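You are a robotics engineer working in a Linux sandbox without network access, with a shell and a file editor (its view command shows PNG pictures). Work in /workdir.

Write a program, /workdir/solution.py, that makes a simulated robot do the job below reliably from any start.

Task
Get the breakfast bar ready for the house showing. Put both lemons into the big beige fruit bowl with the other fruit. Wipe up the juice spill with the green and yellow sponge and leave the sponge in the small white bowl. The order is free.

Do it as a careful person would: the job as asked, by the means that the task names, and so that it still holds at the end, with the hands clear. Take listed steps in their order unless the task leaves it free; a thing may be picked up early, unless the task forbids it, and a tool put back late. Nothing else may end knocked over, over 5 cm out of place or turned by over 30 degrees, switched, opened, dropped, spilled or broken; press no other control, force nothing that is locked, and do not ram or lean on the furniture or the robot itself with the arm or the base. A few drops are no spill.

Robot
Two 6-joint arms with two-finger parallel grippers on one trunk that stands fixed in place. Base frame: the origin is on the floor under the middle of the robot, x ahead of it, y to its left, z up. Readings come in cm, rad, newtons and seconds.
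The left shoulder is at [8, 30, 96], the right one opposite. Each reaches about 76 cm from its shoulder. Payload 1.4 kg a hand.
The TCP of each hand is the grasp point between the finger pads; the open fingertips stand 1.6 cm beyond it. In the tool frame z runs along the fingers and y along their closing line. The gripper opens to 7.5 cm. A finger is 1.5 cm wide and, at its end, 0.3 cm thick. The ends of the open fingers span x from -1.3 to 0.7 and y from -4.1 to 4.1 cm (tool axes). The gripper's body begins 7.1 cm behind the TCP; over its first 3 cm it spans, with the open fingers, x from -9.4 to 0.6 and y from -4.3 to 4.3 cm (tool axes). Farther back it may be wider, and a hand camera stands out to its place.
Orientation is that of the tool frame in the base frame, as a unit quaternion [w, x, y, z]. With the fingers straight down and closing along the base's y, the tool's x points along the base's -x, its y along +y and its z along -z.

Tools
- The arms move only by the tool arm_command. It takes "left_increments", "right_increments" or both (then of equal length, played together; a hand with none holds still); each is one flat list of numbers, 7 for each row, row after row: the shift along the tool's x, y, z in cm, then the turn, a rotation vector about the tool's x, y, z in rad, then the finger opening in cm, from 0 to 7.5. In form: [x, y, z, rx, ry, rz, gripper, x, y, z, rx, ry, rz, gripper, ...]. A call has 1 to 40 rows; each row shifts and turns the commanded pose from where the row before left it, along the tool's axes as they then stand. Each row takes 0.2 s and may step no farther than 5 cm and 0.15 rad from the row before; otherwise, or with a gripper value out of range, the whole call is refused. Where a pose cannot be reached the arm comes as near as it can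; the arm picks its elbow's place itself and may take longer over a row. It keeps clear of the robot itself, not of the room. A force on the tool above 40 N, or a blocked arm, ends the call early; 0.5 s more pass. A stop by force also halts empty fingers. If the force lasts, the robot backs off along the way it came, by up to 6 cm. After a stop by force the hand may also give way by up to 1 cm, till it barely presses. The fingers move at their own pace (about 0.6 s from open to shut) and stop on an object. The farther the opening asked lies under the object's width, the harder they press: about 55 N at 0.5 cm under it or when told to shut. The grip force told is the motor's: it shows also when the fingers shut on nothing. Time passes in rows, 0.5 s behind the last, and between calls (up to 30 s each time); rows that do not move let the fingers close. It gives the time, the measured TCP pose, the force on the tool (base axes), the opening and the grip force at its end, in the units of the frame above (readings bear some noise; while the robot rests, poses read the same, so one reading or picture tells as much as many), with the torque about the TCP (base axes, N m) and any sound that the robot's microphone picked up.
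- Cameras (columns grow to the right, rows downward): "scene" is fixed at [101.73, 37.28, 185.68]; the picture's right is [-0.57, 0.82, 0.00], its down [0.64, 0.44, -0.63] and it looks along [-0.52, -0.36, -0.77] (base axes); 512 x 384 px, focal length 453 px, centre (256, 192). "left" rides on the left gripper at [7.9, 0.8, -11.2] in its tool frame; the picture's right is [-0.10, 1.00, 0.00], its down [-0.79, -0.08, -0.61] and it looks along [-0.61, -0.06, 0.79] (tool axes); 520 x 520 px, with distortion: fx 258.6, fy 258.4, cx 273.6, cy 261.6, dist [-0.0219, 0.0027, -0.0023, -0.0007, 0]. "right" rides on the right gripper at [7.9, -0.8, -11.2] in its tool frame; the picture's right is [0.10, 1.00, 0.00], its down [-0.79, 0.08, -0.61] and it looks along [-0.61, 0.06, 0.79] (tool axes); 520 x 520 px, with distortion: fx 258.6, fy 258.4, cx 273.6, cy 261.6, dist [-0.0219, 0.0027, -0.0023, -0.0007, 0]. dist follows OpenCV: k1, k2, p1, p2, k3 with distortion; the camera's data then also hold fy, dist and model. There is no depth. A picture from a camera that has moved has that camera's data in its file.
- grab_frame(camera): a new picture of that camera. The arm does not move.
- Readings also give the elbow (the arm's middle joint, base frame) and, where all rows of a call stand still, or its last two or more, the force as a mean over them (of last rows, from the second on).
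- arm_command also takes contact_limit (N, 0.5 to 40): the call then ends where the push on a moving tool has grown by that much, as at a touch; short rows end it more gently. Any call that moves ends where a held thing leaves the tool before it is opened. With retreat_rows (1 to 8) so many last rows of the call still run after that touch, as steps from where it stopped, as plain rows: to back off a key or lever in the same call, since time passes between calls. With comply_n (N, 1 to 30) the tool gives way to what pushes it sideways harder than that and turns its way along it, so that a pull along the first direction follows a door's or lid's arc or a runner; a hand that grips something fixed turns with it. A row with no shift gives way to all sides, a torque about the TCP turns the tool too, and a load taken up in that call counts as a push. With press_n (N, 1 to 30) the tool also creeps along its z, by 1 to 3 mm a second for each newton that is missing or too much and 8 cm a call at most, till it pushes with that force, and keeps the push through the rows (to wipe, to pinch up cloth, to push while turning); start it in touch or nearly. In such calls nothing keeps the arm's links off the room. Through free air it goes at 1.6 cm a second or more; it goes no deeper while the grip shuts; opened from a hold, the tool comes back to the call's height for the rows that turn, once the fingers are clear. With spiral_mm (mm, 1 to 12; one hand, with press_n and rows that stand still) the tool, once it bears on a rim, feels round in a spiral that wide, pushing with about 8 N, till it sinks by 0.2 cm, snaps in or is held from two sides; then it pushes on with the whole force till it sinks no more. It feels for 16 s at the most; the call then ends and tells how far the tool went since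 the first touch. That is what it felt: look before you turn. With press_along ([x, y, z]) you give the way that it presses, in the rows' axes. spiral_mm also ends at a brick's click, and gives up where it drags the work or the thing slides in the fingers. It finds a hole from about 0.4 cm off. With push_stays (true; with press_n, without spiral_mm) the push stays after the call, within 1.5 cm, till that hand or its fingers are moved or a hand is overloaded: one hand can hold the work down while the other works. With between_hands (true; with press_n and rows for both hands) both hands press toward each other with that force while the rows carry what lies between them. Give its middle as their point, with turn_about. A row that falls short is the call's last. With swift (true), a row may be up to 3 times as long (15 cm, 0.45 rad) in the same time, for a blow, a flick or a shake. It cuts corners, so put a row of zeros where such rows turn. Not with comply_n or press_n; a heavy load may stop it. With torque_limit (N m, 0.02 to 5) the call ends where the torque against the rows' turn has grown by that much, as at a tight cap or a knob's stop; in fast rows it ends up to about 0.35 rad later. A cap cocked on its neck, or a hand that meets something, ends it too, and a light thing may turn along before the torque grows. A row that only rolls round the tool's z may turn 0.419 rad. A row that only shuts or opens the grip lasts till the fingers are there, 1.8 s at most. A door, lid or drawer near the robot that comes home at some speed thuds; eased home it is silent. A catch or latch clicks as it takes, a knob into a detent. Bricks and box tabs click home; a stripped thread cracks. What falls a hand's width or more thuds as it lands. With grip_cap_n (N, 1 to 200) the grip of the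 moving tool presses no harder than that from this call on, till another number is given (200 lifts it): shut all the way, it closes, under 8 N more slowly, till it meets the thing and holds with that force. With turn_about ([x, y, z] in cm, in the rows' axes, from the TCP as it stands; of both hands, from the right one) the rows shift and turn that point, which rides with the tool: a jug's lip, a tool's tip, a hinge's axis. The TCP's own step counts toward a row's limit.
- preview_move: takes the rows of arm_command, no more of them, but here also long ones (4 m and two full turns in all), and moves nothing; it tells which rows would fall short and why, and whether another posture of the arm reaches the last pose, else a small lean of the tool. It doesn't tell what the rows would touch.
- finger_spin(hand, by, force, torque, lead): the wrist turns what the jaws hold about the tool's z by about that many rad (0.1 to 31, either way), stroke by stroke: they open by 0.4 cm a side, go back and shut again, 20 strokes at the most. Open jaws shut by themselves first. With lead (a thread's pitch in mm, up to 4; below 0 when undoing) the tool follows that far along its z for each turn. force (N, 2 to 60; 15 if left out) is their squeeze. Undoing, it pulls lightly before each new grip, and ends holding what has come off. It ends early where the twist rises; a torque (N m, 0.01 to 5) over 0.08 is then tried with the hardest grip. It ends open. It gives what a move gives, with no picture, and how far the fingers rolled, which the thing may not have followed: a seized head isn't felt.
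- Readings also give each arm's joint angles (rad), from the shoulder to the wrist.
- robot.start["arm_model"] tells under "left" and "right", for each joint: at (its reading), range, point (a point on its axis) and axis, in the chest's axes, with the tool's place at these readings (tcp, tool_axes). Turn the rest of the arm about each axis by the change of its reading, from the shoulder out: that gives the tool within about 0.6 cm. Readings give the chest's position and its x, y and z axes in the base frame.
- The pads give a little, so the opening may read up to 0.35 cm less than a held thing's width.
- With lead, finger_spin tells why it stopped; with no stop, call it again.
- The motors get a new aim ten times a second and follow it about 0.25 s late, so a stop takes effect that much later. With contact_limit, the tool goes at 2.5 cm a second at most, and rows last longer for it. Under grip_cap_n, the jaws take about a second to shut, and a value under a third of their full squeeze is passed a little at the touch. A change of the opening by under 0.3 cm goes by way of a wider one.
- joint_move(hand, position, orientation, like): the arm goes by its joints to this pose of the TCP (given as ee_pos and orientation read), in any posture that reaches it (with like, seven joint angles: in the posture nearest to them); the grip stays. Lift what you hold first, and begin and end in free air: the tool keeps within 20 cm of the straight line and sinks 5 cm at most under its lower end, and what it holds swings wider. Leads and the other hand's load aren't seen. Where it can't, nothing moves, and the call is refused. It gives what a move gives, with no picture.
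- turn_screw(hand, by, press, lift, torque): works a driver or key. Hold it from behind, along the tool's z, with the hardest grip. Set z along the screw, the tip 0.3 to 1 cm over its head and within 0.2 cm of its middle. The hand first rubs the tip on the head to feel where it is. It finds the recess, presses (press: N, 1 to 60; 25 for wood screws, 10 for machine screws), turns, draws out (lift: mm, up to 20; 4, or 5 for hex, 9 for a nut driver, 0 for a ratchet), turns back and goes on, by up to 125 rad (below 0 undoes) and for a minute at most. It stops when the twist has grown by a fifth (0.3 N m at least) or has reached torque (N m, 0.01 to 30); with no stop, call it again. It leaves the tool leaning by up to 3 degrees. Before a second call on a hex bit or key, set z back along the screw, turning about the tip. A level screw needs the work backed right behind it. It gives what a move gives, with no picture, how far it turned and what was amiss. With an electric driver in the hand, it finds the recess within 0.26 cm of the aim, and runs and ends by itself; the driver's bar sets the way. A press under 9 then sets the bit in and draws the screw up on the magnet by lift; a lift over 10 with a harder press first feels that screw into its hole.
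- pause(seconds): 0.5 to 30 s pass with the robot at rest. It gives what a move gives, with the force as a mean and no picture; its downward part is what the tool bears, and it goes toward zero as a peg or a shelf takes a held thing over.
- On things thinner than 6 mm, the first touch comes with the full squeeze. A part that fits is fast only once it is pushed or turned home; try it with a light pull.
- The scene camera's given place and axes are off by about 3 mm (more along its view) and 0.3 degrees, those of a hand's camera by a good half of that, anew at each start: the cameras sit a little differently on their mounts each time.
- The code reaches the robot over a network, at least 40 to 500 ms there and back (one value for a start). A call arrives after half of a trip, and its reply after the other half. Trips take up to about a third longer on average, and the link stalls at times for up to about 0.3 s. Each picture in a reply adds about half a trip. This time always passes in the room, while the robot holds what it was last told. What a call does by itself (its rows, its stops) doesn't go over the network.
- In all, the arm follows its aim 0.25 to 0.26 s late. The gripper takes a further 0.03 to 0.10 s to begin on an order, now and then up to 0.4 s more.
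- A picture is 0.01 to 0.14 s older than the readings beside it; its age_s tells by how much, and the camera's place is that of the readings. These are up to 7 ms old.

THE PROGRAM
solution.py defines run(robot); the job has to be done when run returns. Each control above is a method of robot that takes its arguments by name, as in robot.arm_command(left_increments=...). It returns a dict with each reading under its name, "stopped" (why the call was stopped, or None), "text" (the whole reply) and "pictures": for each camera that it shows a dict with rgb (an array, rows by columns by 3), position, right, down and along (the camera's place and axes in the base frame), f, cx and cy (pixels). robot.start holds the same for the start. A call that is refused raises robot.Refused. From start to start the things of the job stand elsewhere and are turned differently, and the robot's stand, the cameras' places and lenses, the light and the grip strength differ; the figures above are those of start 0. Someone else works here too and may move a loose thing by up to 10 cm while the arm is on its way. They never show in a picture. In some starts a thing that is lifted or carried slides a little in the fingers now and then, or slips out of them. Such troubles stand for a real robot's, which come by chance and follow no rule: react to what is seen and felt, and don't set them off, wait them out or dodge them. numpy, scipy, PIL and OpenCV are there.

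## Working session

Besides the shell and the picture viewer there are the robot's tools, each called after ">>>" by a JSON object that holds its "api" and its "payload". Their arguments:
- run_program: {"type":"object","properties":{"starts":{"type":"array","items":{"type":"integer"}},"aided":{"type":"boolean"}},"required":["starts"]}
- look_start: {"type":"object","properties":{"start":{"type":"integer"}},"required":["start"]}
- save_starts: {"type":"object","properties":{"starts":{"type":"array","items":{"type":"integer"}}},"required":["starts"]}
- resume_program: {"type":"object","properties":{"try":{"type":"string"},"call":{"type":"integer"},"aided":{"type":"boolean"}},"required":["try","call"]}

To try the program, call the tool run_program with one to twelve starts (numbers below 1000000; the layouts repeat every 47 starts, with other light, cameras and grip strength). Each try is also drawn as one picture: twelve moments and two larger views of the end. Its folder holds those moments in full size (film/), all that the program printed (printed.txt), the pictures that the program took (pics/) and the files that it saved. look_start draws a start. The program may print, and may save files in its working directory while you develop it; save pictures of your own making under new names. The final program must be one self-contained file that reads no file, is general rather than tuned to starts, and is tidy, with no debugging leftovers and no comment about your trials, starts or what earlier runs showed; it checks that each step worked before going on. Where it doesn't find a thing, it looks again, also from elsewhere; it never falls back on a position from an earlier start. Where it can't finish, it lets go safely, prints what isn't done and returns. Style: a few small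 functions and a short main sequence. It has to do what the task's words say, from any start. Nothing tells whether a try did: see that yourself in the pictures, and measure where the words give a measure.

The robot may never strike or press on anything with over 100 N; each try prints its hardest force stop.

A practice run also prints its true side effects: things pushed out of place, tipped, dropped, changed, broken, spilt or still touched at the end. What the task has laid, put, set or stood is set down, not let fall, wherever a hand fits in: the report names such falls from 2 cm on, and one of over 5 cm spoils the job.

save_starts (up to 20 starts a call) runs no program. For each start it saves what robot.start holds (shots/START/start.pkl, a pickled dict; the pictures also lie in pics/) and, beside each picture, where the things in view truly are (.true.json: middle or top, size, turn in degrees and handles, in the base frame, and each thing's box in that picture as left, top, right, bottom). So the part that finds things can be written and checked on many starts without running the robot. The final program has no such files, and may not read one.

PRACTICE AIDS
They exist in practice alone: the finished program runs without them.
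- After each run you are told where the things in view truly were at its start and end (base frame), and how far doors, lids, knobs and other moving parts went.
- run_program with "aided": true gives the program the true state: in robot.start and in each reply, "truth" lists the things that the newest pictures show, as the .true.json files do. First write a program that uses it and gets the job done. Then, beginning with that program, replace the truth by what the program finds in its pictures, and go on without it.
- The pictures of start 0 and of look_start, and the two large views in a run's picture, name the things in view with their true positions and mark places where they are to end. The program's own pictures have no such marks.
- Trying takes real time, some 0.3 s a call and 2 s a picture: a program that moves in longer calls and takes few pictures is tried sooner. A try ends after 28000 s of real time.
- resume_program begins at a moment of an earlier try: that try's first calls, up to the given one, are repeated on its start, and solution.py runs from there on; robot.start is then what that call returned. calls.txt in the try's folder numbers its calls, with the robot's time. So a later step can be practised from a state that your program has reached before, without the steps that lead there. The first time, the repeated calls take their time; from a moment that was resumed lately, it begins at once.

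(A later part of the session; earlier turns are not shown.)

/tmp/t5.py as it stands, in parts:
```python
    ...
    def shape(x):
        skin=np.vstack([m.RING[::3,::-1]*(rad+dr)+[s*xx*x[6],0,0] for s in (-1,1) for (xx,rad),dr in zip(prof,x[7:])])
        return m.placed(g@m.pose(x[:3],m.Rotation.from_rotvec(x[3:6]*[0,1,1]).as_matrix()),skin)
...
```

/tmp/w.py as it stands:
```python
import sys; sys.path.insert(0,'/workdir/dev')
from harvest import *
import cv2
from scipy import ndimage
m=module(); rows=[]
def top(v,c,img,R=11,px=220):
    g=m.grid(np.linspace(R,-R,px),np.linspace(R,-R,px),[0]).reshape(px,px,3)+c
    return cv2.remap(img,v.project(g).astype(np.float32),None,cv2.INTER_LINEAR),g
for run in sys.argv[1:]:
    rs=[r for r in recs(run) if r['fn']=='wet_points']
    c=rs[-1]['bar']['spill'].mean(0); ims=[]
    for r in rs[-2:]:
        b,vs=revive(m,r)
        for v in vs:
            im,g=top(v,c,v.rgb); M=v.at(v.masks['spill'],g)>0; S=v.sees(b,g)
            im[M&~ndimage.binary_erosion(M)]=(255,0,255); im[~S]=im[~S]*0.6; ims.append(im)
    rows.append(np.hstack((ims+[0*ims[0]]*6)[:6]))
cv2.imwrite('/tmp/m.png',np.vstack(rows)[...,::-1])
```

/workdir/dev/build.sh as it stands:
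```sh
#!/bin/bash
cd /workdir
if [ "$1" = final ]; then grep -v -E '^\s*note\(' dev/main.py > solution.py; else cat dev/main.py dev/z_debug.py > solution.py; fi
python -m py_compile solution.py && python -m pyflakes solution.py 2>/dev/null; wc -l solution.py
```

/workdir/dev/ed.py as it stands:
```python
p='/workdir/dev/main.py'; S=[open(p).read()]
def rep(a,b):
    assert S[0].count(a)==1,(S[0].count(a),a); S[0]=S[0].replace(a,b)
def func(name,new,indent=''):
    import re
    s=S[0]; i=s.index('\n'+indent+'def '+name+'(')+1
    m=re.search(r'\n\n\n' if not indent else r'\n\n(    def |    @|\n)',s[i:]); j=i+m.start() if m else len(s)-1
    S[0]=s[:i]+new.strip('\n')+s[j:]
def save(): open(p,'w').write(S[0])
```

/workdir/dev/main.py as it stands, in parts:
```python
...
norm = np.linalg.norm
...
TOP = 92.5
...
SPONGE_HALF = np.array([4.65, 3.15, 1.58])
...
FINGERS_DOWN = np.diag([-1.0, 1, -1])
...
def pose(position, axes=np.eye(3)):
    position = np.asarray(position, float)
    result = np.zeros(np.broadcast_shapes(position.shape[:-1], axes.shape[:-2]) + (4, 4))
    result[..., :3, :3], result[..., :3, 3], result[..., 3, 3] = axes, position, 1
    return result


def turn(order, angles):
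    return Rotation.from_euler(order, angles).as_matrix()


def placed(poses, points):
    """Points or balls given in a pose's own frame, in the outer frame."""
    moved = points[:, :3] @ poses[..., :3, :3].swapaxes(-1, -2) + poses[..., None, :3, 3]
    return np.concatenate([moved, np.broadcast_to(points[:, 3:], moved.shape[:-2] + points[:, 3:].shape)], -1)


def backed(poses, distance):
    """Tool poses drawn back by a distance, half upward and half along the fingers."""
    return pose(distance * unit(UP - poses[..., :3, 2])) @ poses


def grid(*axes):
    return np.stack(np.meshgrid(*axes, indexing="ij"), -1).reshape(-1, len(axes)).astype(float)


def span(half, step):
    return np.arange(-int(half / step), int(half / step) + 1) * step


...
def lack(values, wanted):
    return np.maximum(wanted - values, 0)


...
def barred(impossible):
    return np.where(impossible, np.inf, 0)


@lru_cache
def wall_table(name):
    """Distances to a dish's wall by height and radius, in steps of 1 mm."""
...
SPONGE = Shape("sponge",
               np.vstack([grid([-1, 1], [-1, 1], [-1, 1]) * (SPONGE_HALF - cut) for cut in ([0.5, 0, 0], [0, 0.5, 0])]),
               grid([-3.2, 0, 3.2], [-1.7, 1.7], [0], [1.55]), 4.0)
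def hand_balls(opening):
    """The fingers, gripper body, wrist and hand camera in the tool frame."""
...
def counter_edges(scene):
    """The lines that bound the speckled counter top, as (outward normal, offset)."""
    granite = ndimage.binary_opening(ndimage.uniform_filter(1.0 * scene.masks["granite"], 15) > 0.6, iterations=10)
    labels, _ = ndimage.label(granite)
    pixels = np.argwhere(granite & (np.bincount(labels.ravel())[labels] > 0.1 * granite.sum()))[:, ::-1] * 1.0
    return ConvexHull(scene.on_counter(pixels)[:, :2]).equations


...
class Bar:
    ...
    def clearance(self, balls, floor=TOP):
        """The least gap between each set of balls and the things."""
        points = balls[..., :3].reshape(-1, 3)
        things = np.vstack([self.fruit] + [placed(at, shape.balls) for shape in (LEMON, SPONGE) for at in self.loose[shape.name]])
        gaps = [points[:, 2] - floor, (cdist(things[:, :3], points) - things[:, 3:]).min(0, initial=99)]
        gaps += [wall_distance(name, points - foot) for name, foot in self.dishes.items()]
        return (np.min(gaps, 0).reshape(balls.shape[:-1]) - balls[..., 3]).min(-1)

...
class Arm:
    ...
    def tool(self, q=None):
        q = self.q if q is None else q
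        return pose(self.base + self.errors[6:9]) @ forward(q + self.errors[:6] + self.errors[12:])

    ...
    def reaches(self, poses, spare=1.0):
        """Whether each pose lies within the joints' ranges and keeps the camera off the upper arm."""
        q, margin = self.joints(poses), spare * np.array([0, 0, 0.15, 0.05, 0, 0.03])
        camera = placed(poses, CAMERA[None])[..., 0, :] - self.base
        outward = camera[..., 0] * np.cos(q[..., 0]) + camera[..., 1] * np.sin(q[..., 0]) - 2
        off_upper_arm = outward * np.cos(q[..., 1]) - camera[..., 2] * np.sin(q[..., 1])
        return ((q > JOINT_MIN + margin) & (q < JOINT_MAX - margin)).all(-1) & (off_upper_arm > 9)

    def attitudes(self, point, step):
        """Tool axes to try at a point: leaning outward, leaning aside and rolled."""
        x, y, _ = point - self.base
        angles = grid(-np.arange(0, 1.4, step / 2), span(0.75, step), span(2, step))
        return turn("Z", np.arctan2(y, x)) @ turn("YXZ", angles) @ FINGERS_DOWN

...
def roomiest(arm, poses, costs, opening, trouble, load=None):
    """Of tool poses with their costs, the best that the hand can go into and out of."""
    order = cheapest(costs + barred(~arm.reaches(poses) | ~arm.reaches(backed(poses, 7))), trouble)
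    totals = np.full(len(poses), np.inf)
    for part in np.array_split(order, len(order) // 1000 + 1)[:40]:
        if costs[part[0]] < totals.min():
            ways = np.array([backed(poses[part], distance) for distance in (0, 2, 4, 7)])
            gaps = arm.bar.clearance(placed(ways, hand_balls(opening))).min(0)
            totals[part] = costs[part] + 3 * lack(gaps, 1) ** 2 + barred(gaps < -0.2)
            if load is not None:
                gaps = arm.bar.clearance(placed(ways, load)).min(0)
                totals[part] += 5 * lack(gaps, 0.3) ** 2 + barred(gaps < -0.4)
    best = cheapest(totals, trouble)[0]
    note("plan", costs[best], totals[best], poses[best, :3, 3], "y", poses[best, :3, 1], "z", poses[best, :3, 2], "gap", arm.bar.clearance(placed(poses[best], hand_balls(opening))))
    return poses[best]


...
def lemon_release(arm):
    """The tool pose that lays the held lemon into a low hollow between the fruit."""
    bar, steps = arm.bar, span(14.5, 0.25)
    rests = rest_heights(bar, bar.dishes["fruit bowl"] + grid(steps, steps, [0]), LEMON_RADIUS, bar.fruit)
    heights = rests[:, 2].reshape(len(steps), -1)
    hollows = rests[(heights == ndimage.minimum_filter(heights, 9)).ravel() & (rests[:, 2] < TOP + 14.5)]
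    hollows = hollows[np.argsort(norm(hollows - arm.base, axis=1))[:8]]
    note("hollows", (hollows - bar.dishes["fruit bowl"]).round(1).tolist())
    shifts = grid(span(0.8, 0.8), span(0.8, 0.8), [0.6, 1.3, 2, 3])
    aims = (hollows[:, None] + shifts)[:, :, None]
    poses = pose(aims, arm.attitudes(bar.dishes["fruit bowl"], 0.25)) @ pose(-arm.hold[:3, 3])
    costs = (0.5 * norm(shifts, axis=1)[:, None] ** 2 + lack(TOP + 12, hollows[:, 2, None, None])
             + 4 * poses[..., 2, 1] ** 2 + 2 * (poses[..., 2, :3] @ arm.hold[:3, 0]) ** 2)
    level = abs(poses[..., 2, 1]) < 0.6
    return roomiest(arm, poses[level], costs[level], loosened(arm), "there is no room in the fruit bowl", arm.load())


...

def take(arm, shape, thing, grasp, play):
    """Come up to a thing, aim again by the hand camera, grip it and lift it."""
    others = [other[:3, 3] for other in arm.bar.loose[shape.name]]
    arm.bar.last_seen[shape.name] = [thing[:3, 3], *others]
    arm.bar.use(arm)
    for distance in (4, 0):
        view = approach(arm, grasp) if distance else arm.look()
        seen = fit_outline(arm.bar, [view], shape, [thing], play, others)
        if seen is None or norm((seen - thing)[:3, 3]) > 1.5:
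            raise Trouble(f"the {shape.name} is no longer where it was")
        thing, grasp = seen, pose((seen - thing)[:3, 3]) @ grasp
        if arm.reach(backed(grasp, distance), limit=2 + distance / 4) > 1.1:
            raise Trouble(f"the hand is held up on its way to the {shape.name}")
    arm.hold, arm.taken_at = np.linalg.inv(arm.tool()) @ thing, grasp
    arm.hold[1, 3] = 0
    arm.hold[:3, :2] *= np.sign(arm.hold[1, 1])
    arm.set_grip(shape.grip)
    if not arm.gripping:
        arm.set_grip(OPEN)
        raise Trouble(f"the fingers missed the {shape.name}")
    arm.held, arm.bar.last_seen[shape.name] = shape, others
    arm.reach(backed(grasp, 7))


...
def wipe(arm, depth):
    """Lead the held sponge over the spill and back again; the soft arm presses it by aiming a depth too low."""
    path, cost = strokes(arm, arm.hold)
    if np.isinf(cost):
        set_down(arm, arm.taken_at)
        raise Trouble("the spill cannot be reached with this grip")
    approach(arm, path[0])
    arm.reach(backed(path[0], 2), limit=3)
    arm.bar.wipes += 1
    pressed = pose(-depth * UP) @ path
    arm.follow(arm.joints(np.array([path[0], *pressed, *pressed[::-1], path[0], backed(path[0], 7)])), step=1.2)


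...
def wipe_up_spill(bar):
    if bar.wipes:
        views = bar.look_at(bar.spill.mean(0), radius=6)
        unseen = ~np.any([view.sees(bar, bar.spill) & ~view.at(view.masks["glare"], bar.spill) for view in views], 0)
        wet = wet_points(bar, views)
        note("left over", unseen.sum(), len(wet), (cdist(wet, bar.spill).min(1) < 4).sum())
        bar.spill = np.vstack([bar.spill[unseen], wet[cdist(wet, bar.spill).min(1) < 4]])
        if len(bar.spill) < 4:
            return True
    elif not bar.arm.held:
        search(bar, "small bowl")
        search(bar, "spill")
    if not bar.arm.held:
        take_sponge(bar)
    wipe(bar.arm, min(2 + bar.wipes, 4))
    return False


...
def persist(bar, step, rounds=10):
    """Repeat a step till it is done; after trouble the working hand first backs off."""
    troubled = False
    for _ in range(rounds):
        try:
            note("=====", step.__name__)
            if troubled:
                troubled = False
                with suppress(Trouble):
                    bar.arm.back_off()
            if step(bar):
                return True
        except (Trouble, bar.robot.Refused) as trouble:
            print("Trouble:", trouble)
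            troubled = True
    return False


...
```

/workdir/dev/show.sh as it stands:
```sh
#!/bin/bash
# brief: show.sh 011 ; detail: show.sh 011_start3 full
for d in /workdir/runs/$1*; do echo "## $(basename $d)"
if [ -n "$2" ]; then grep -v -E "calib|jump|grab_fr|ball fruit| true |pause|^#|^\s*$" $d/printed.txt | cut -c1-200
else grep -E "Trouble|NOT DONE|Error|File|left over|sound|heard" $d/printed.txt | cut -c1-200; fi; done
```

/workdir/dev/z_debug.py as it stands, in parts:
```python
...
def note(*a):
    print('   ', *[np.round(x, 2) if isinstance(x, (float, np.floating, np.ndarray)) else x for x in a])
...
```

```bash
cd /workdir; python - <<'E'
import sys; sys.path.insert(0,'dev')
from ed import *
func('strokes','''
def zigzag(arm, hold, heading):
    """Tool poses that lead the sponge flat to and fro over the spill, as near as the room allows, and their cost."""
    spill, balls = arm.bar.spill, np.vstack([hand_balls(SPONGE.grip), placed(hold, SPONGE.balls)])
    frame = pose(spill.mean(0), arm.facing(spill.mean(0)) @ turn("Z", heading))
    low, high = np.percentile(placed(np.linalg.inv(frame), spill), [0, 100], axis=0)
    pattern = np.array([(a * (-1) ** i, b, 0) for i, b in enumerate(np.linspace(-1, 1, 4)) for a in (-1, 0, 1)])
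    aims = (low + high) / 2 + pattern * np.maximum((high - low) / 2 - 0.5, [3, 1.5, 0])

    def tools(spots):
        return frame @ pose(spots) @ np.linalg.inv(hold)

    steps = span(10, 0.7)
    spots = grid(steps, steps, SPONGE_HALF[2:])
    gaps = arm.bar.clearance(placed(tools(spots), balls), floor=0)
    free = (gaps > 0.7) & arm.reaches(tools(spots), 0.5) & arm.reaches(backed(tools(spots), 7), 0.5)
    costs = (3 * (((spots - aims[:, None]) / SPONGE_HALF)[..., :2] ** 4).sum(-1) + 0.5 * lack(gaps, 2) ** 2
             + barred(~main_parts(free.reshape(len(steps), -1), 0.5).ravel()))
    corners = spots[costs.argmin(1)]
    between = arm.bar.clearance(placed(tools(np.linspace(corners[:-1], corners[1:], 8)), balls), floor=0)
    return tools(corners), costs.min(1).mean() + 0.2 * heading ** 2 + barred(between.min() < 0.2)


def strokes(arm, hold):
    """The cheapest zigzag of all headings, and its cost."""
    return min((zigzag(arm, hold, heading) for heading in span(1.2, 0.15)), key=lambda plan: plan[1])
''')
rep('''@lru_cache
''','''def main_parts(mask, least_share):
    """The connected parts of a mask that each make up more than a share of it."""
    labels, _ = ndimage.label(mask)
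    return mask & (np.bincount(labels.ravel())[labels] > least_share * mask.sum())


@lru_cache
''')
rep('''    labels, _ = ndimage.label(granite)
    pixels = np.argwhere(granite & (np.bincount(labels.ravel())[labels] > 0.1 * granite.sum()))[:, ::-1] * 1.0
''','''    pixels = np.argwhere(main_parts(granite, 0.1))[:, ::-1].astype(float)
''')
func('attitudes','''
    def facing(self, point):
        x, y, _ = point - self.base
        return turn("Z", np.arctan2(y, x))

    def attitudes(self, point, step):
        """Tool axes to try at a point: leaning outward, leaning aside and rolled."""
        angles = grid(-np.arange(0, 1.4, step / 2), span(0.75, step), span(2, step))
        return self.facing(point) @ turn("YXZ", angles) @ FINGERS_DOWN
''','    ')
rep('''    if np.isinf(cost):
''','''    note("strokes", np.arccos(-arm.hold[2, 2]), cost, path[0, :3, 1], str((placed(path, arm.hold[None, :3, 3])[:, 0, :2] - arm.bar.spill.mean(0)[:2]).round(1).tolist()).replace(" ", ""))
    if np.isinf(cost):
''')
rep("min(2 + bar.wipes, 4)","min(1.2 + bar.wipes, 3.5)")
rep("[0.6, 1.3, 2, 3])","[0.1, 0.6, 1.2, 2, 3])")
rep('''    costs = (0.5 * norm(shifts, axis=1)[:, None] ** 2 + lack(TOP + 12, hollows[:, 2, None, None])
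''','''    costs = (norm(shifts, axis=1)[:, None] ** 2 + 0.15 * (hollows[:, 2, None, None] - TOP - 11) ** 2
''')
rep("5 * lack(gaps, 0.3) ** 2 + barred(gaps < -0.4)","5 * lack(gaps, 0) ** 2 + barred(gaps < -0.5)")
rep("except (Trouble, bar.robot.Refused) as trouble:","except (Trouble, bar.robot.Refused, ValueError, LookupError, cv2.error) as trouble:")
rep('''            print("Trouble:", trouble)
''','''            print("Trouble:", trouble)
            note("" if isinstance(trouble, Trouble) else __import__("traceback").format_exc())
''')
save()
E
dev/build.sh
```

```text
1110 solution.py
```

>>> {"api": "run_program", "payload": {"starts": [54,61,48,49,51,53], "aided": true}}

```text
start 54: the program ran to its end; ended at 461 s after 174 calls; force stops 0; side effects: none; picture: runs/013_start54/film.png
truly, at the start (base frame, cm): lemon middle [55.2, 38.7, 96.2], turned 63.0 degrees; fruit bowl middle [67.0, 6.0, 100.5], turned 90.0 degrees; lemon middle [64.5, 36.8, 95.8], turned 140.0 degrees; sponge middle [53.7, -19.4, 94.1]; cereal bowl middle [53.5, -34.0, 95.9], turned 97.0 degrees; side plate middle [61.0, 36.0, 93.5], turned 90.0 degrees; orange middle [59.2, -0.5, 101.8], turned 22.0 degrees
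truly, at the end (base frame, cm): lemon middle [54.3, 8.1, 104.7], turned 25.0 degrees; fruit bowl middle [67.0, 6.0, 100.5], turned 90.0 degrees; lemon middle [59.4, 11.5, 106.0], turned 54.0 degrees; sponge middle [53.5, -34.0, 96.5]; cereal bowl middle [53.5, -34.0, 95.9], turned 97.0 degrees; side plate middle [61.0, 36.0, 93.5], turned 90.0 degrees; orange middle [62.9, 15.1, 101.6], turned -52.0 degrees; apple middle [59.4, 8.8, 100.0], turned -153.0 degrees

start 61: the program ran to its end; ended at 382 s after 162 calls; force stops 0; side effects: none; picture: runs/013_start61/film.png
truly, at the start (base frame, cm): lemon middle [55.2, 33.7, 96.2], turned 63.0 degrees; fruit bowl middle [67.0, 1.0, 100.5], turned 90.0 degrees; lemon middle [64.5, 31.8, 95.8], turned 140.0 degrees; sponge middle [53.9, -24.8, 94.1]; cereal bowl middle [51.9, -38.6, 95.9], turned -12.0 degrees; side plate middle [61.0, 31.0, 93.5], turned 90.0 degrees; orange middle [59.2, -5.5, 101.8], turned 22.0 degrees; orange middle [62.8, 10.1, 101.6], turned -53.0 degrees; apple middle [59.3, 3.7, 100.0], turned -152.0 degrees; orange middle [65.9, 5.4, 97.7], turned 90.0 degrees; orange middle [63.5, -1.5, 97.5], turned 132.0 degrees
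truly, at the end (base frame, cm): lemon middle [56.4, 8.1, 104.4], turned 56.0 degrees; fruit bowl middle [67.0, 1.0, 100.5], turned 90.0 degrees; lemon middle [61.7, 13.6, 106.5], turned 116.0 degrees; sponge middle [51.9, -38.4, 96.5]; cereal bowl middle [51.9, -38.6, 95.9], turned -12.0 degrees; side plate middle [61.0, 31.0, 93.5], turned 90.0 degrees; orange middle [59.1, -5.5, 101.8], turned 22.0 degrees; orange middle [63.0, 10.2, 101.6], turned -51.0 degrees

start 48: the program ran to its end; ended at 388 s after 169 calls; force stops 0; side effects: none; picture: runs/013_start48/film.png
truly, at the start (base frame, cm): lemon middle [55.2, 33.7, 96.2], turned 63.0 degrees; fruit bowl middle [67.0, 1.0, 100.5], turned 90.0 degrees; lemon middle [64.5, 31.8, 95.8], turned 140.0 degrees; sponge middle [55.9, -25.3, 94.1]; cereal bowl middle [57.1, -43.1, 95.9], turned 53.0 degrees; side plate middle [61.0, 31.0, 93.5], turned 90.0 degrees; orange middle [59.2, -5.5, 101.8], turned 22.0 degrees; orange middle [63.5, -1.5, 97.5], turned 132.0 degrees
truly, at the end (base frame, cm): lemon middle [56.5, 8.1, 104.4], turned 78.0 degrees; fruit bowl middle [67.0, 1.0, 100.5], turned 90.0 degrees; lemon middle [55.1, -0.1, 103.1], turned 92.0 degrees; sponge middle [57.3, -43.0, 96.5]; cereal bowl middle [57.1, -43.1, 95.9], turned 53.0 degrees; side plate middle [61.0, 31.0, 93.5], turned 90.0 degrees; orange middle [63.1, 10.2, 101.6], turned -48.0 degrees; orange middle [59.2, -5.6, 101.7], turned 21.0 degrees; apple middle [59.6, 3.8, 99.9], turned -155.0 degrees

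start 49: the program ran to its end; ended at 352 s after 163 calls; force stops 0; side effects: none; picture: runs/013_start49/film.png
truly, at the start (base frame, cm): lemon middle [55.2, 38.7, 96.2], turned 63.0 degrees; fruit bowl middle [67.0, 6.0, 100.5], turned 90.0 degrees; lemon middle [64.5, 36.8, 95.8], turned 140.0 degrees; sponge middle [46.5, -19.4, 94.1]; cereal bowl middle [48.4, -38.2, 95.9], turned 13.0 degrees; side plate middle [61.0, 36.0, 93.5], turned 90.0 degrees; orange middle [59.2, -0.5, 101.8], turned 22.0 degrees
truly, at the end (base frame, cm): lemon middle [56.6, 13.5, 104.4], turned 49.0 degrees; fruit bowl middle [67.0, 6.0, 100.5], turned 90.0 degrees; lemon middle [55.2, 4.6, 103.3], turned 102.0 degrees; sponge middle [48.4, -38.3, 96.5]; cereal bowl middle [48.4, -38.2, 95.9], turned 13.0 degrees; side plate middle [61.0, 36.0, 93.5], turned 90.0 degrees; orange middle [62.9, 15.1, 101.6], turned -52.0 degrees; apple middle [59.4, 8.8, 100.0], turned -153.0 degrees

start 51: the program ran to its end; ended at 326 s after 165 calls; force stops 0; side effects: none; picture: runs/013_start51/film.png
truly, at the start (base frame, cm): lemon middle [55.2, 38.7, 96.2], turned 63.0 degrees; fruit bowl middle [67.0, 6.0, 100.5], turned 90.0 degrees; lemon middle [64.5, 36.8, 95.8], turned 140.0 degrees; sponge middle [47.7, -19.1, 94.1]; cereal bowl middle [51.6, -38.4, 95.9], turned -15.0 degrees; side plate middle [61.0, 36.0, 93.5], turned 90.0 degrees; orange middle [59.2, -0.5, 101.8], turned 22.0 degrees
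truly, at the end (base frame, cm): lemon middle [56.7, 13.5, 104.2], turned 65.0 degrees; fruit bowl middle [67.0, 6.0, 100.5], turned 90.0 degrees; lemon middle [55.1, 4.8, 102.9], turned 107.0 degrees; sponge middle [51.7, -38.4, 96.5]; cereal bowl middle [51.6, -38.4, 95.9], turned -15.0 degrees; side plate middle [61.0, 36.0, 93.5], turned 90.0 degrees; orange middle [63.2, 15.3, 101.6], turned -48.0 degrees; apple middle [59.7, 8.9, 99.9], turned -155.0 degrees

start 53: the program ran to its end; ended at 352 s after 158 calls; force stops 0; side effects: none; picture: runs/013_start53/film.png
truly, at the start (base frame, cm): lemon middle [55.2, 43.7, 96.2], turned 63.0 degrees; fruit bowl middle [67.0, 11.0, 100.5], turned 90.0 degrees; lemon middle [64.5, 41.8, 95.8], turned 140.0 degrees; sponge middle [50.2, -23.1, 94.1]; cereal bowl middle [58.9, -42.7, 95.9], turned -134.0 degrees; side plate middle [61.0, 41.0, 93.5], turned 90.0 degrees
truly, at the end (base frame, cm): lemon middle [56.7, 18.4, 104.4], turned 39.0 degrees; fruit bowl middle [67.0, 11.0, 100.5], turned 90.0 degrees; lemon middle [54.9, 9.6, 103.0], turned 128.0 degrees; sponge middle [59.0, -42.4, 96.5]; cereal bowl middle [58.9, -42.7, 95.9], turned -134.0 degrees; side plate middle [61.0, 41.0, 93.5], turned 90.0 degrees; orange middle [63.1, 20.3, 101.6], turned -49.0 degrees; apple middle [59.5, 13.8, 100.0], turned -153.0 degrees; orange middle [66.0, 15.4, 97.7], turned 89.0 degrees; orange middle [59.2, 4.5, 101.8], turned 22.0 degrees
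```

```bash
cd /workdir; dev/show.sh 013; grep -h "strokes" runs/013*/printed.txt | cut -c1-230; dev/show.sh 013_start54 full | awk '/put_away_lemons/{f=1} /free_hands/{f=0} f' | grep -v -E "look|dish" | cut -c1-180
```

```text
## 013_start48
    left over 0 0 0
## 013_start49
Trouble: stopped in row 1 (right hand): the held thing left the tool; the commanded pose is now the measured one
    left over 0 5 0
## 013_start51
    left over 0 0 0
## 013_start53
    left over 0 0 0
## 013_start54
    left over 0 62 62
    left over 0 0 0
## 013_start61
    left over 0 0 0
    strokes 0.8 0.27 [-0.23  0.97 -0.  ] [[-1.1,-4.6],[1.0,-4.1],[1.6,-3.9],[1.7,-1.0],[0.5,-2.0],[-2.9,-2.8],[-3.7,0.6],[-0.3,1.4],[1.0,1.7],[0.7,3.0],[-2.8,2.9],[-5.7,3.0]]
    strokes 0.81 0.27 [-0.2   0.98 -0.  ] [[-2.9,-4.0],[0.7,-4.1],[1.4,-4.0],[0.9,-1.3],[0.2,-1.4],[-3.2,-2.0],[-3.7,0.8],[-0.2,1.4],[0.5,1.5],[0.2,2.9],[-2.5,2.4],[-5.4,2.6]]
    strokes 0.83 0.23 [-0.27  0.96  0.01] [[-1.8,-3.5],[2.0,-3.8],[2.0,-3.8],[1.8,-0.9],[0.4,-1.3],[-2.9,-2.4],[-4.0,0.9],[-0.4,1.3],[0.9,1.8],[-0.2,2.9],[-3.1,2.7],[-5.3,2.7]]
    strokes 0.8 0.3 [-0.43  0.9   0.01] [[-1.5,-5.3],[1.0,-4.1],[1.4,-3.2],[0.9,-0.4],[0.6,-1.3],[-2.6,-2.7],[-3.8,-0.1],[-0.6,1.3],[0.4,0.9],[-1.1,2.6],[-3.3,2.4],[-5.5,2.2]]
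    strokes 0.81 1.45 [-0.01  1.   -0.1 ] [[-2.0,-4.2],[-2.0,-4.2],[0.8,-3.5],[0.7,-2.1],[0.0,-2.1],[-2.8,-2.2],[-4.2,0.6],[0.0,0.0],[0.0,0.0],[-0.0,1.4],[-4.2,2.0],[-6.4,2.7]]
    strokes 0.81 2.87 [-0.38  0.92 -0.1 ] [[-3.3,-2.9],[-1.1,-2.7],[-1.1,-2.7],[-1.1,-2.7],[-1.1,-2.7],[-3.3,-2.9],[-4.2,-2.5],[-2.0,-2.4],[-1.1,-2.7],[-2.0,-2.4],[-3.0,-2.0],[-5.2,-2.2]]
    strokes 0.81 0.62 [0.15 0.99 0.  ] [[-2.4,-4.0],[-0.3,-4.2],[0.4,-4.2],[0.5,-2.8],[-0.1,-2.1],[-3.6,-1.8],[-3.4,1.6],[0.0,0.7],[0.0,0.7],[-0.5,2.1],[-2.6,3.0],[-5.4,3.2]]
    ===== put_away_lemons
    ball lemon [54.  38.5 96.1] 0.57
    ball lemon [63.  36.5 96.1] 0.53
    fit lemon [53.95 38.4  96.07] [ 0.9  -0.   -0.43] 270 [0.08 0.12 0.22] [-0.05 -0.1  -0.03  0.    0.45 -0.  ]
    fit lemon [62.98 36.43 95.86] [ 0.79  0.61 -0.05] 217 [0.07 0.11 0.18] [-0.07 -0.02 -0.24 -0.    0.05 -0.34]
    plan 0.22 0.7 [53.77 38.43 95.83] y [0.02 0.99 0.1 ] z [ 0.81  0.04 -0.58] gap 0.6
    fit lemon [53.96 38.78 96.06] [ 0.9  -0.   -0.43] 95 [0.07 0.09 0.17] [ 0.01  0.38 -0.01  0.   -0.    0.  ]
    fit lemon [53.91 38.52 95.89] [ 0.9  -0.   -0.43] 130 [0.04 0.18 0.74] [ 0.01 -0.26 -0.18 -0.   -0.   -0.  ]
    hollows [[-12.5, 3.0, 12.1], [-10.5, 7.0, 11.6], [-12.0, -1.2, 11.0], [2.0, 10.2, 8.4], [0.0, 0.0, 10.0], [-3.5, -11.2, 10.4], [9.8, -0.2, 7.9], [7.8, -6.5, 8.1]]
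    plan 2.81 3.37 [ 53.64   9.11 105.54] y [ 0.54  0.83 -0.16] z [ 0.6  -0.51 -0.62] gap 0.62
    fit lemon [ 51.54  11.48 113.17] [ 0.81 -0.55 -0.21] 112 [0.1  0.13 0.26] [ 0.05 -0.15 -0.2   0.   -0.26 -0.02]
    hold [-0.39  0.    0.04] [-0.23 -0.17  0.15]
    ===== put_away_lemons
    ball lemon [ 53.6    8.4  104.54] 0.44
    ball lemon [63.5 36.5 95.4] 0.55
    fit lemon [63.13 36.39 95.68] [ 0.81  0.59 -0.08] 240 [0.08 0.12 0.21] [-0.29  0.25  0.28  0.    0.08 -0.37]
    plan 0.1 0.8 [62.97 36.26 95.47] y [-0.57  0.82 -0.07] z [ 0.61  0.37 -0.7 ] gap 0.52
    fit lemon [63.06 36.72 95.88] [ 0.81  0.59 -0.08] 131 [0.05 0.08 0.15] [ 0.06  0.31  0.24 -0.    0.01  0.  ]
    fit lemon [63.03 36.72 95.81] [ 0.8   0.58 -0.14] 151 [0.04 0.08 0.16] [-0.02  0.01 -0.07  0.    0.05 -0.  ]
    hollows [[-9.8, 8.2, 12.2], [-12.5, -3.8, 12.6], [-7.0, 5.8, 13.9], [2.5, 10.8, 9.3], [1.0, 5.0, 11.4], [0.0, 0.0, 10.1], [0.0, -2.2, 10.3], [-3.5, -11.2, 10.6]]
    plan 1.62 2.19 [ 58.41  11.76 106.93] y [ 0.04  1.   -0.08] z [ 0.85 -0.08 -0.52] gap 0.62
    fit lemon [ 54.66  12.42 113.49] [0.98 0.02 0.18] 110 [0.15 0.21 0.34] [ 0.01  0.03  0.12 -0.   -0.08  0.02]
    ===== put_away_lemons
    ball lemon [ 53.2    8.4  105.16] 0.44
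    ball lemon [ 58.4   11.6  106.12] 0.34
```

View /workdir/runs/013_start54/film.png

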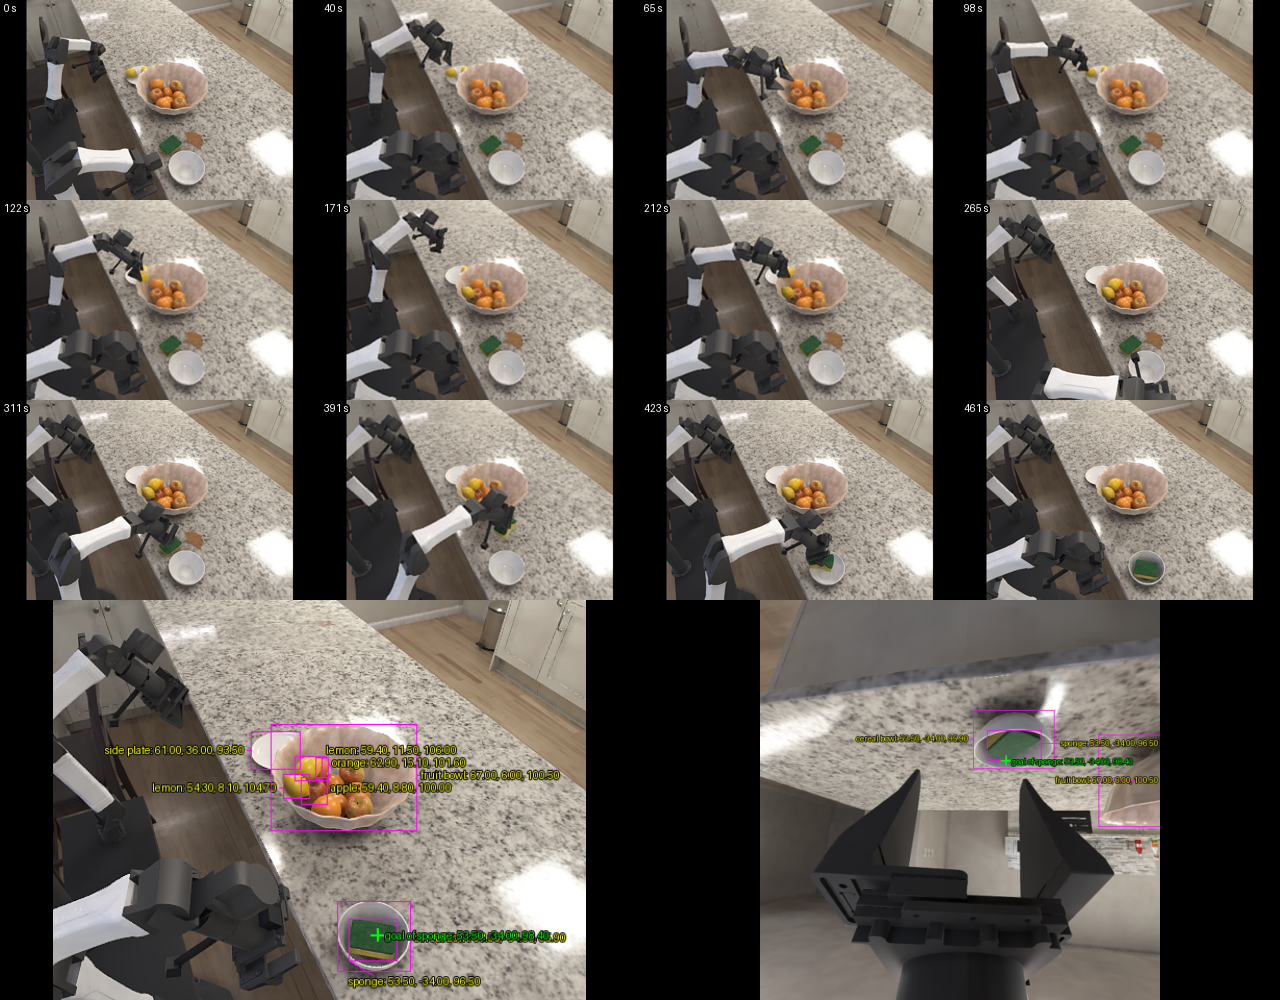

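```bash
cd /workdir; grep -B12 -A22 "^Trouble" runs/013_start49/printed.txt | grep -v -E "calib|grab_fr|jump|^\s*$" | cut -c1-200; sed -i 's/c=rs\[-1\]\[.bar.\]\[.spill.\].mean(0); ims=\[\]/c=[r for r in rs if r["bar"]["held"]][0]["bar"]["spill"].mean(0); ims=[]/' /tmp/w.py; cp /tmp/w.py dev/wview.py; python dev/wview.py 013_start54 013_start61
```

```text
    fit sponge [ 46.32 -19.66  94.28] [-0.96  0.27  0.01] 225 [0.06 0.09 0.16] [-0.01  0.21  0.02 -0.   -0.01 -0.03]
#122 r n=4 t=257.8 [46.86, -20.13, 94.47] F[-0.2, 0.8, 1.2] o=7.5 g=0.1 
    q [ 0.34  0.14  1.96  0.36 -0.39 -0.52] true [ 46.2  -19.98  95.21] lag [-0.12 -0.31 -0.01]
#123 r n=1 t=258.6 [46.89, -19.93, 94.3] F[1.1, 0.7, 1.4] o=7.5 g=0.1 
    q [ 0.34  0.14  1.96  0.36 -0.38 -0.52] true [ 46.27 -19.82  95.09] lag [-0.02 -0.09 -0.12]
#124 r n=1 t=260.8 [47.24, -19.73, 94.54] F[3.5, 1.0, 1.7] o=4.42 g=6.1 stopped in row 1 (right hand): the held thing left the tool; the commanded pose is now the measured one
#125 pause t=262.5 o=7.5 g=0.1 o=3.96 g=7.8
#126 r n=8 t=265.3 [44.22, -19.27, 100.1] F[-2.2, -2.8, 0.0] o=4.28 g=12.0 
    q [ 0.39  0.03  1.83  0.63 -0.41 -0.56] true [ 43.57 -19.07 100.95] lag [-0.06 -0.02 -0.7 ]
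#127 r n=1 t=266.2 [44.25, -19.41, 100.3] F[1.7, 0.1, 1.9] o=3.94 g=7.1 stopped in row 1 (right hand): the held thing left the tool; the commanded pose is now the measured one
#128 pause t=268.3 o=7.5 g=0.0 o=4.42 g=5.3
Trouble: stopped in row 1 (right hand): the held thing left the tool; the commanded pose is now the measured one
    ===== wipe_up_spill
    strokes 0.81 0.27 [-0.2   0.98 -0.  ] [[-2.9,-4.0],[0.7,-4.1],[1.4,-4.0],[0.9,-1.3],[0.2,-1.4],[-3.2,-2.0],[-3.7,0.8],[-0.2,1.4],[0.5,1.5],[0.2,2.9],[-2.5,2.4],[-5.4,2.6]]
#129 r n=8 t=271.6 [61.21, -24.37, 100.7] F[-6.6, -0.8, -2.3] o=3.97 g=6.4 
    q [ 0.07  0.6   1.1   0.67  0.11 -0.  ] true [ 60.78 -24.26 101.45] lag [-0.16 -0.02  0.13]
    fit sponge [ 60.75 -24.48 100.07] [0.99 0.15 0.  ] 222 [0.05 0.08 0.16] [-0.02 -0.21 -0.59 -0.05 -0.   -0.01]
    hold [0.58 0.   0.57] [ 1.06 -0.21  0.9 ]
    dish fruit bowl [67.2  6.4 92.5] 0.77 2
    dish small bowl [ 48.2 -38.2  92.5] 1.19 2
#132 r n=6 t=275.3 [63.43, -24.09, 96.35] F[6.0, 1.0, 3.2] o=3.92 g=7.0 
    q [0.07 0.69 1.12 0.55 0.11 0.  ] true [ 62.98 -23.99  97.09] lag [ 0.1  -0.13  0.36]
#133 r n=1 t=276.6 [63.39, -23.98, 96.22] F[-6.1, -0.2, -0.2] o=4.44 g=5.6 
    q [0.08 0.69 1.12 0.55 0.1  0.  ] true [ 62.97 -23.85  96.97] lag [0.07 0.03 0.17]
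#134 r n=40 t=285.2 [67.56, -16.63, 94.44] F[-11.5, -2.1, -0.3] o=4.09 g=7.2 
#135 r n=31 t=292.0 [61.37, -23.86, 98.6] F[-0.8, 1.0, -3.2] o=4.08 g=6.5 
    q [ 0.08  0.63  1.11  0.66  0.11 -0.  ] true [ 60.94 -23.8   99.31] lag [ 0.01  0.44 -2.02]
    ===== wipe_up_spill
    look [ 66.53 -19.67  92.5 ] side [-0.76 -0.19  0.63] -0.62
#136 r n=7 t=295.1 [53.59, -29.34, 111.67] F[-7.3, -0.8, -4.6] o=4.08 g=6.3 
```

View /tmp/m.png

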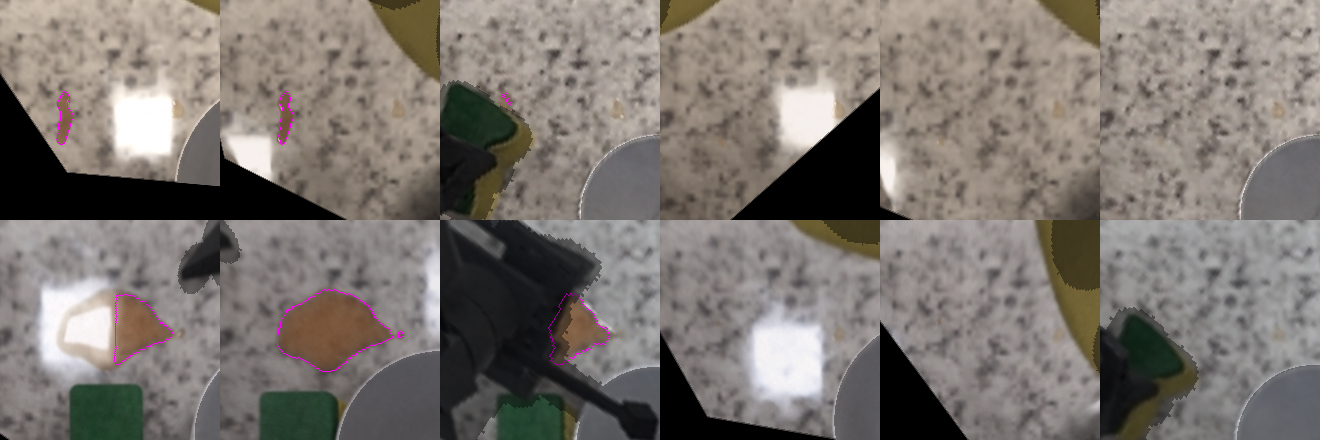

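```bash
cd /workdir; python - <<'E'
import sys; sys.path.insert(0,'dev')
from ed import *
rep("np.maximum((high - low) / 2 - 0.5, [3, 1.5, 0])","np.maximum((high - low) / 2 + [0, 0.7, 0], [3, 2, 0])")
rep('''    arm.hold, arm.taken_at = np.linalg.inv(arm.tool()) @ thing, grasp
    arm.hold[1, 3] = 0
    arm.hold[:3, :2] *= np.sign(arm.hold[1, 1])
''','')
rep('''    arm.held, arm.bar.last_seen[shape.name] = shape, others
''','''    arm.held, arm.hold, arm.taken_at = shape, squared(np.linalg.inv(arm.tool()) @ thing), grasp
    arm.bar.last_seen[shape.name] = others
''')
rep('''def take(arm, shape''','''def squared(hold):
    """A thing's pose in the tool frame once the pads have centred it and set it square."""
    return pose(hold[:3, 3] * [1, 0, 1], turn("Y", np.arctan2(hold[0, 2], hold[2, 2])))


def take(arm, shape''')
save()
E
dev/build.sh
```

```text
1113 solution.py
```

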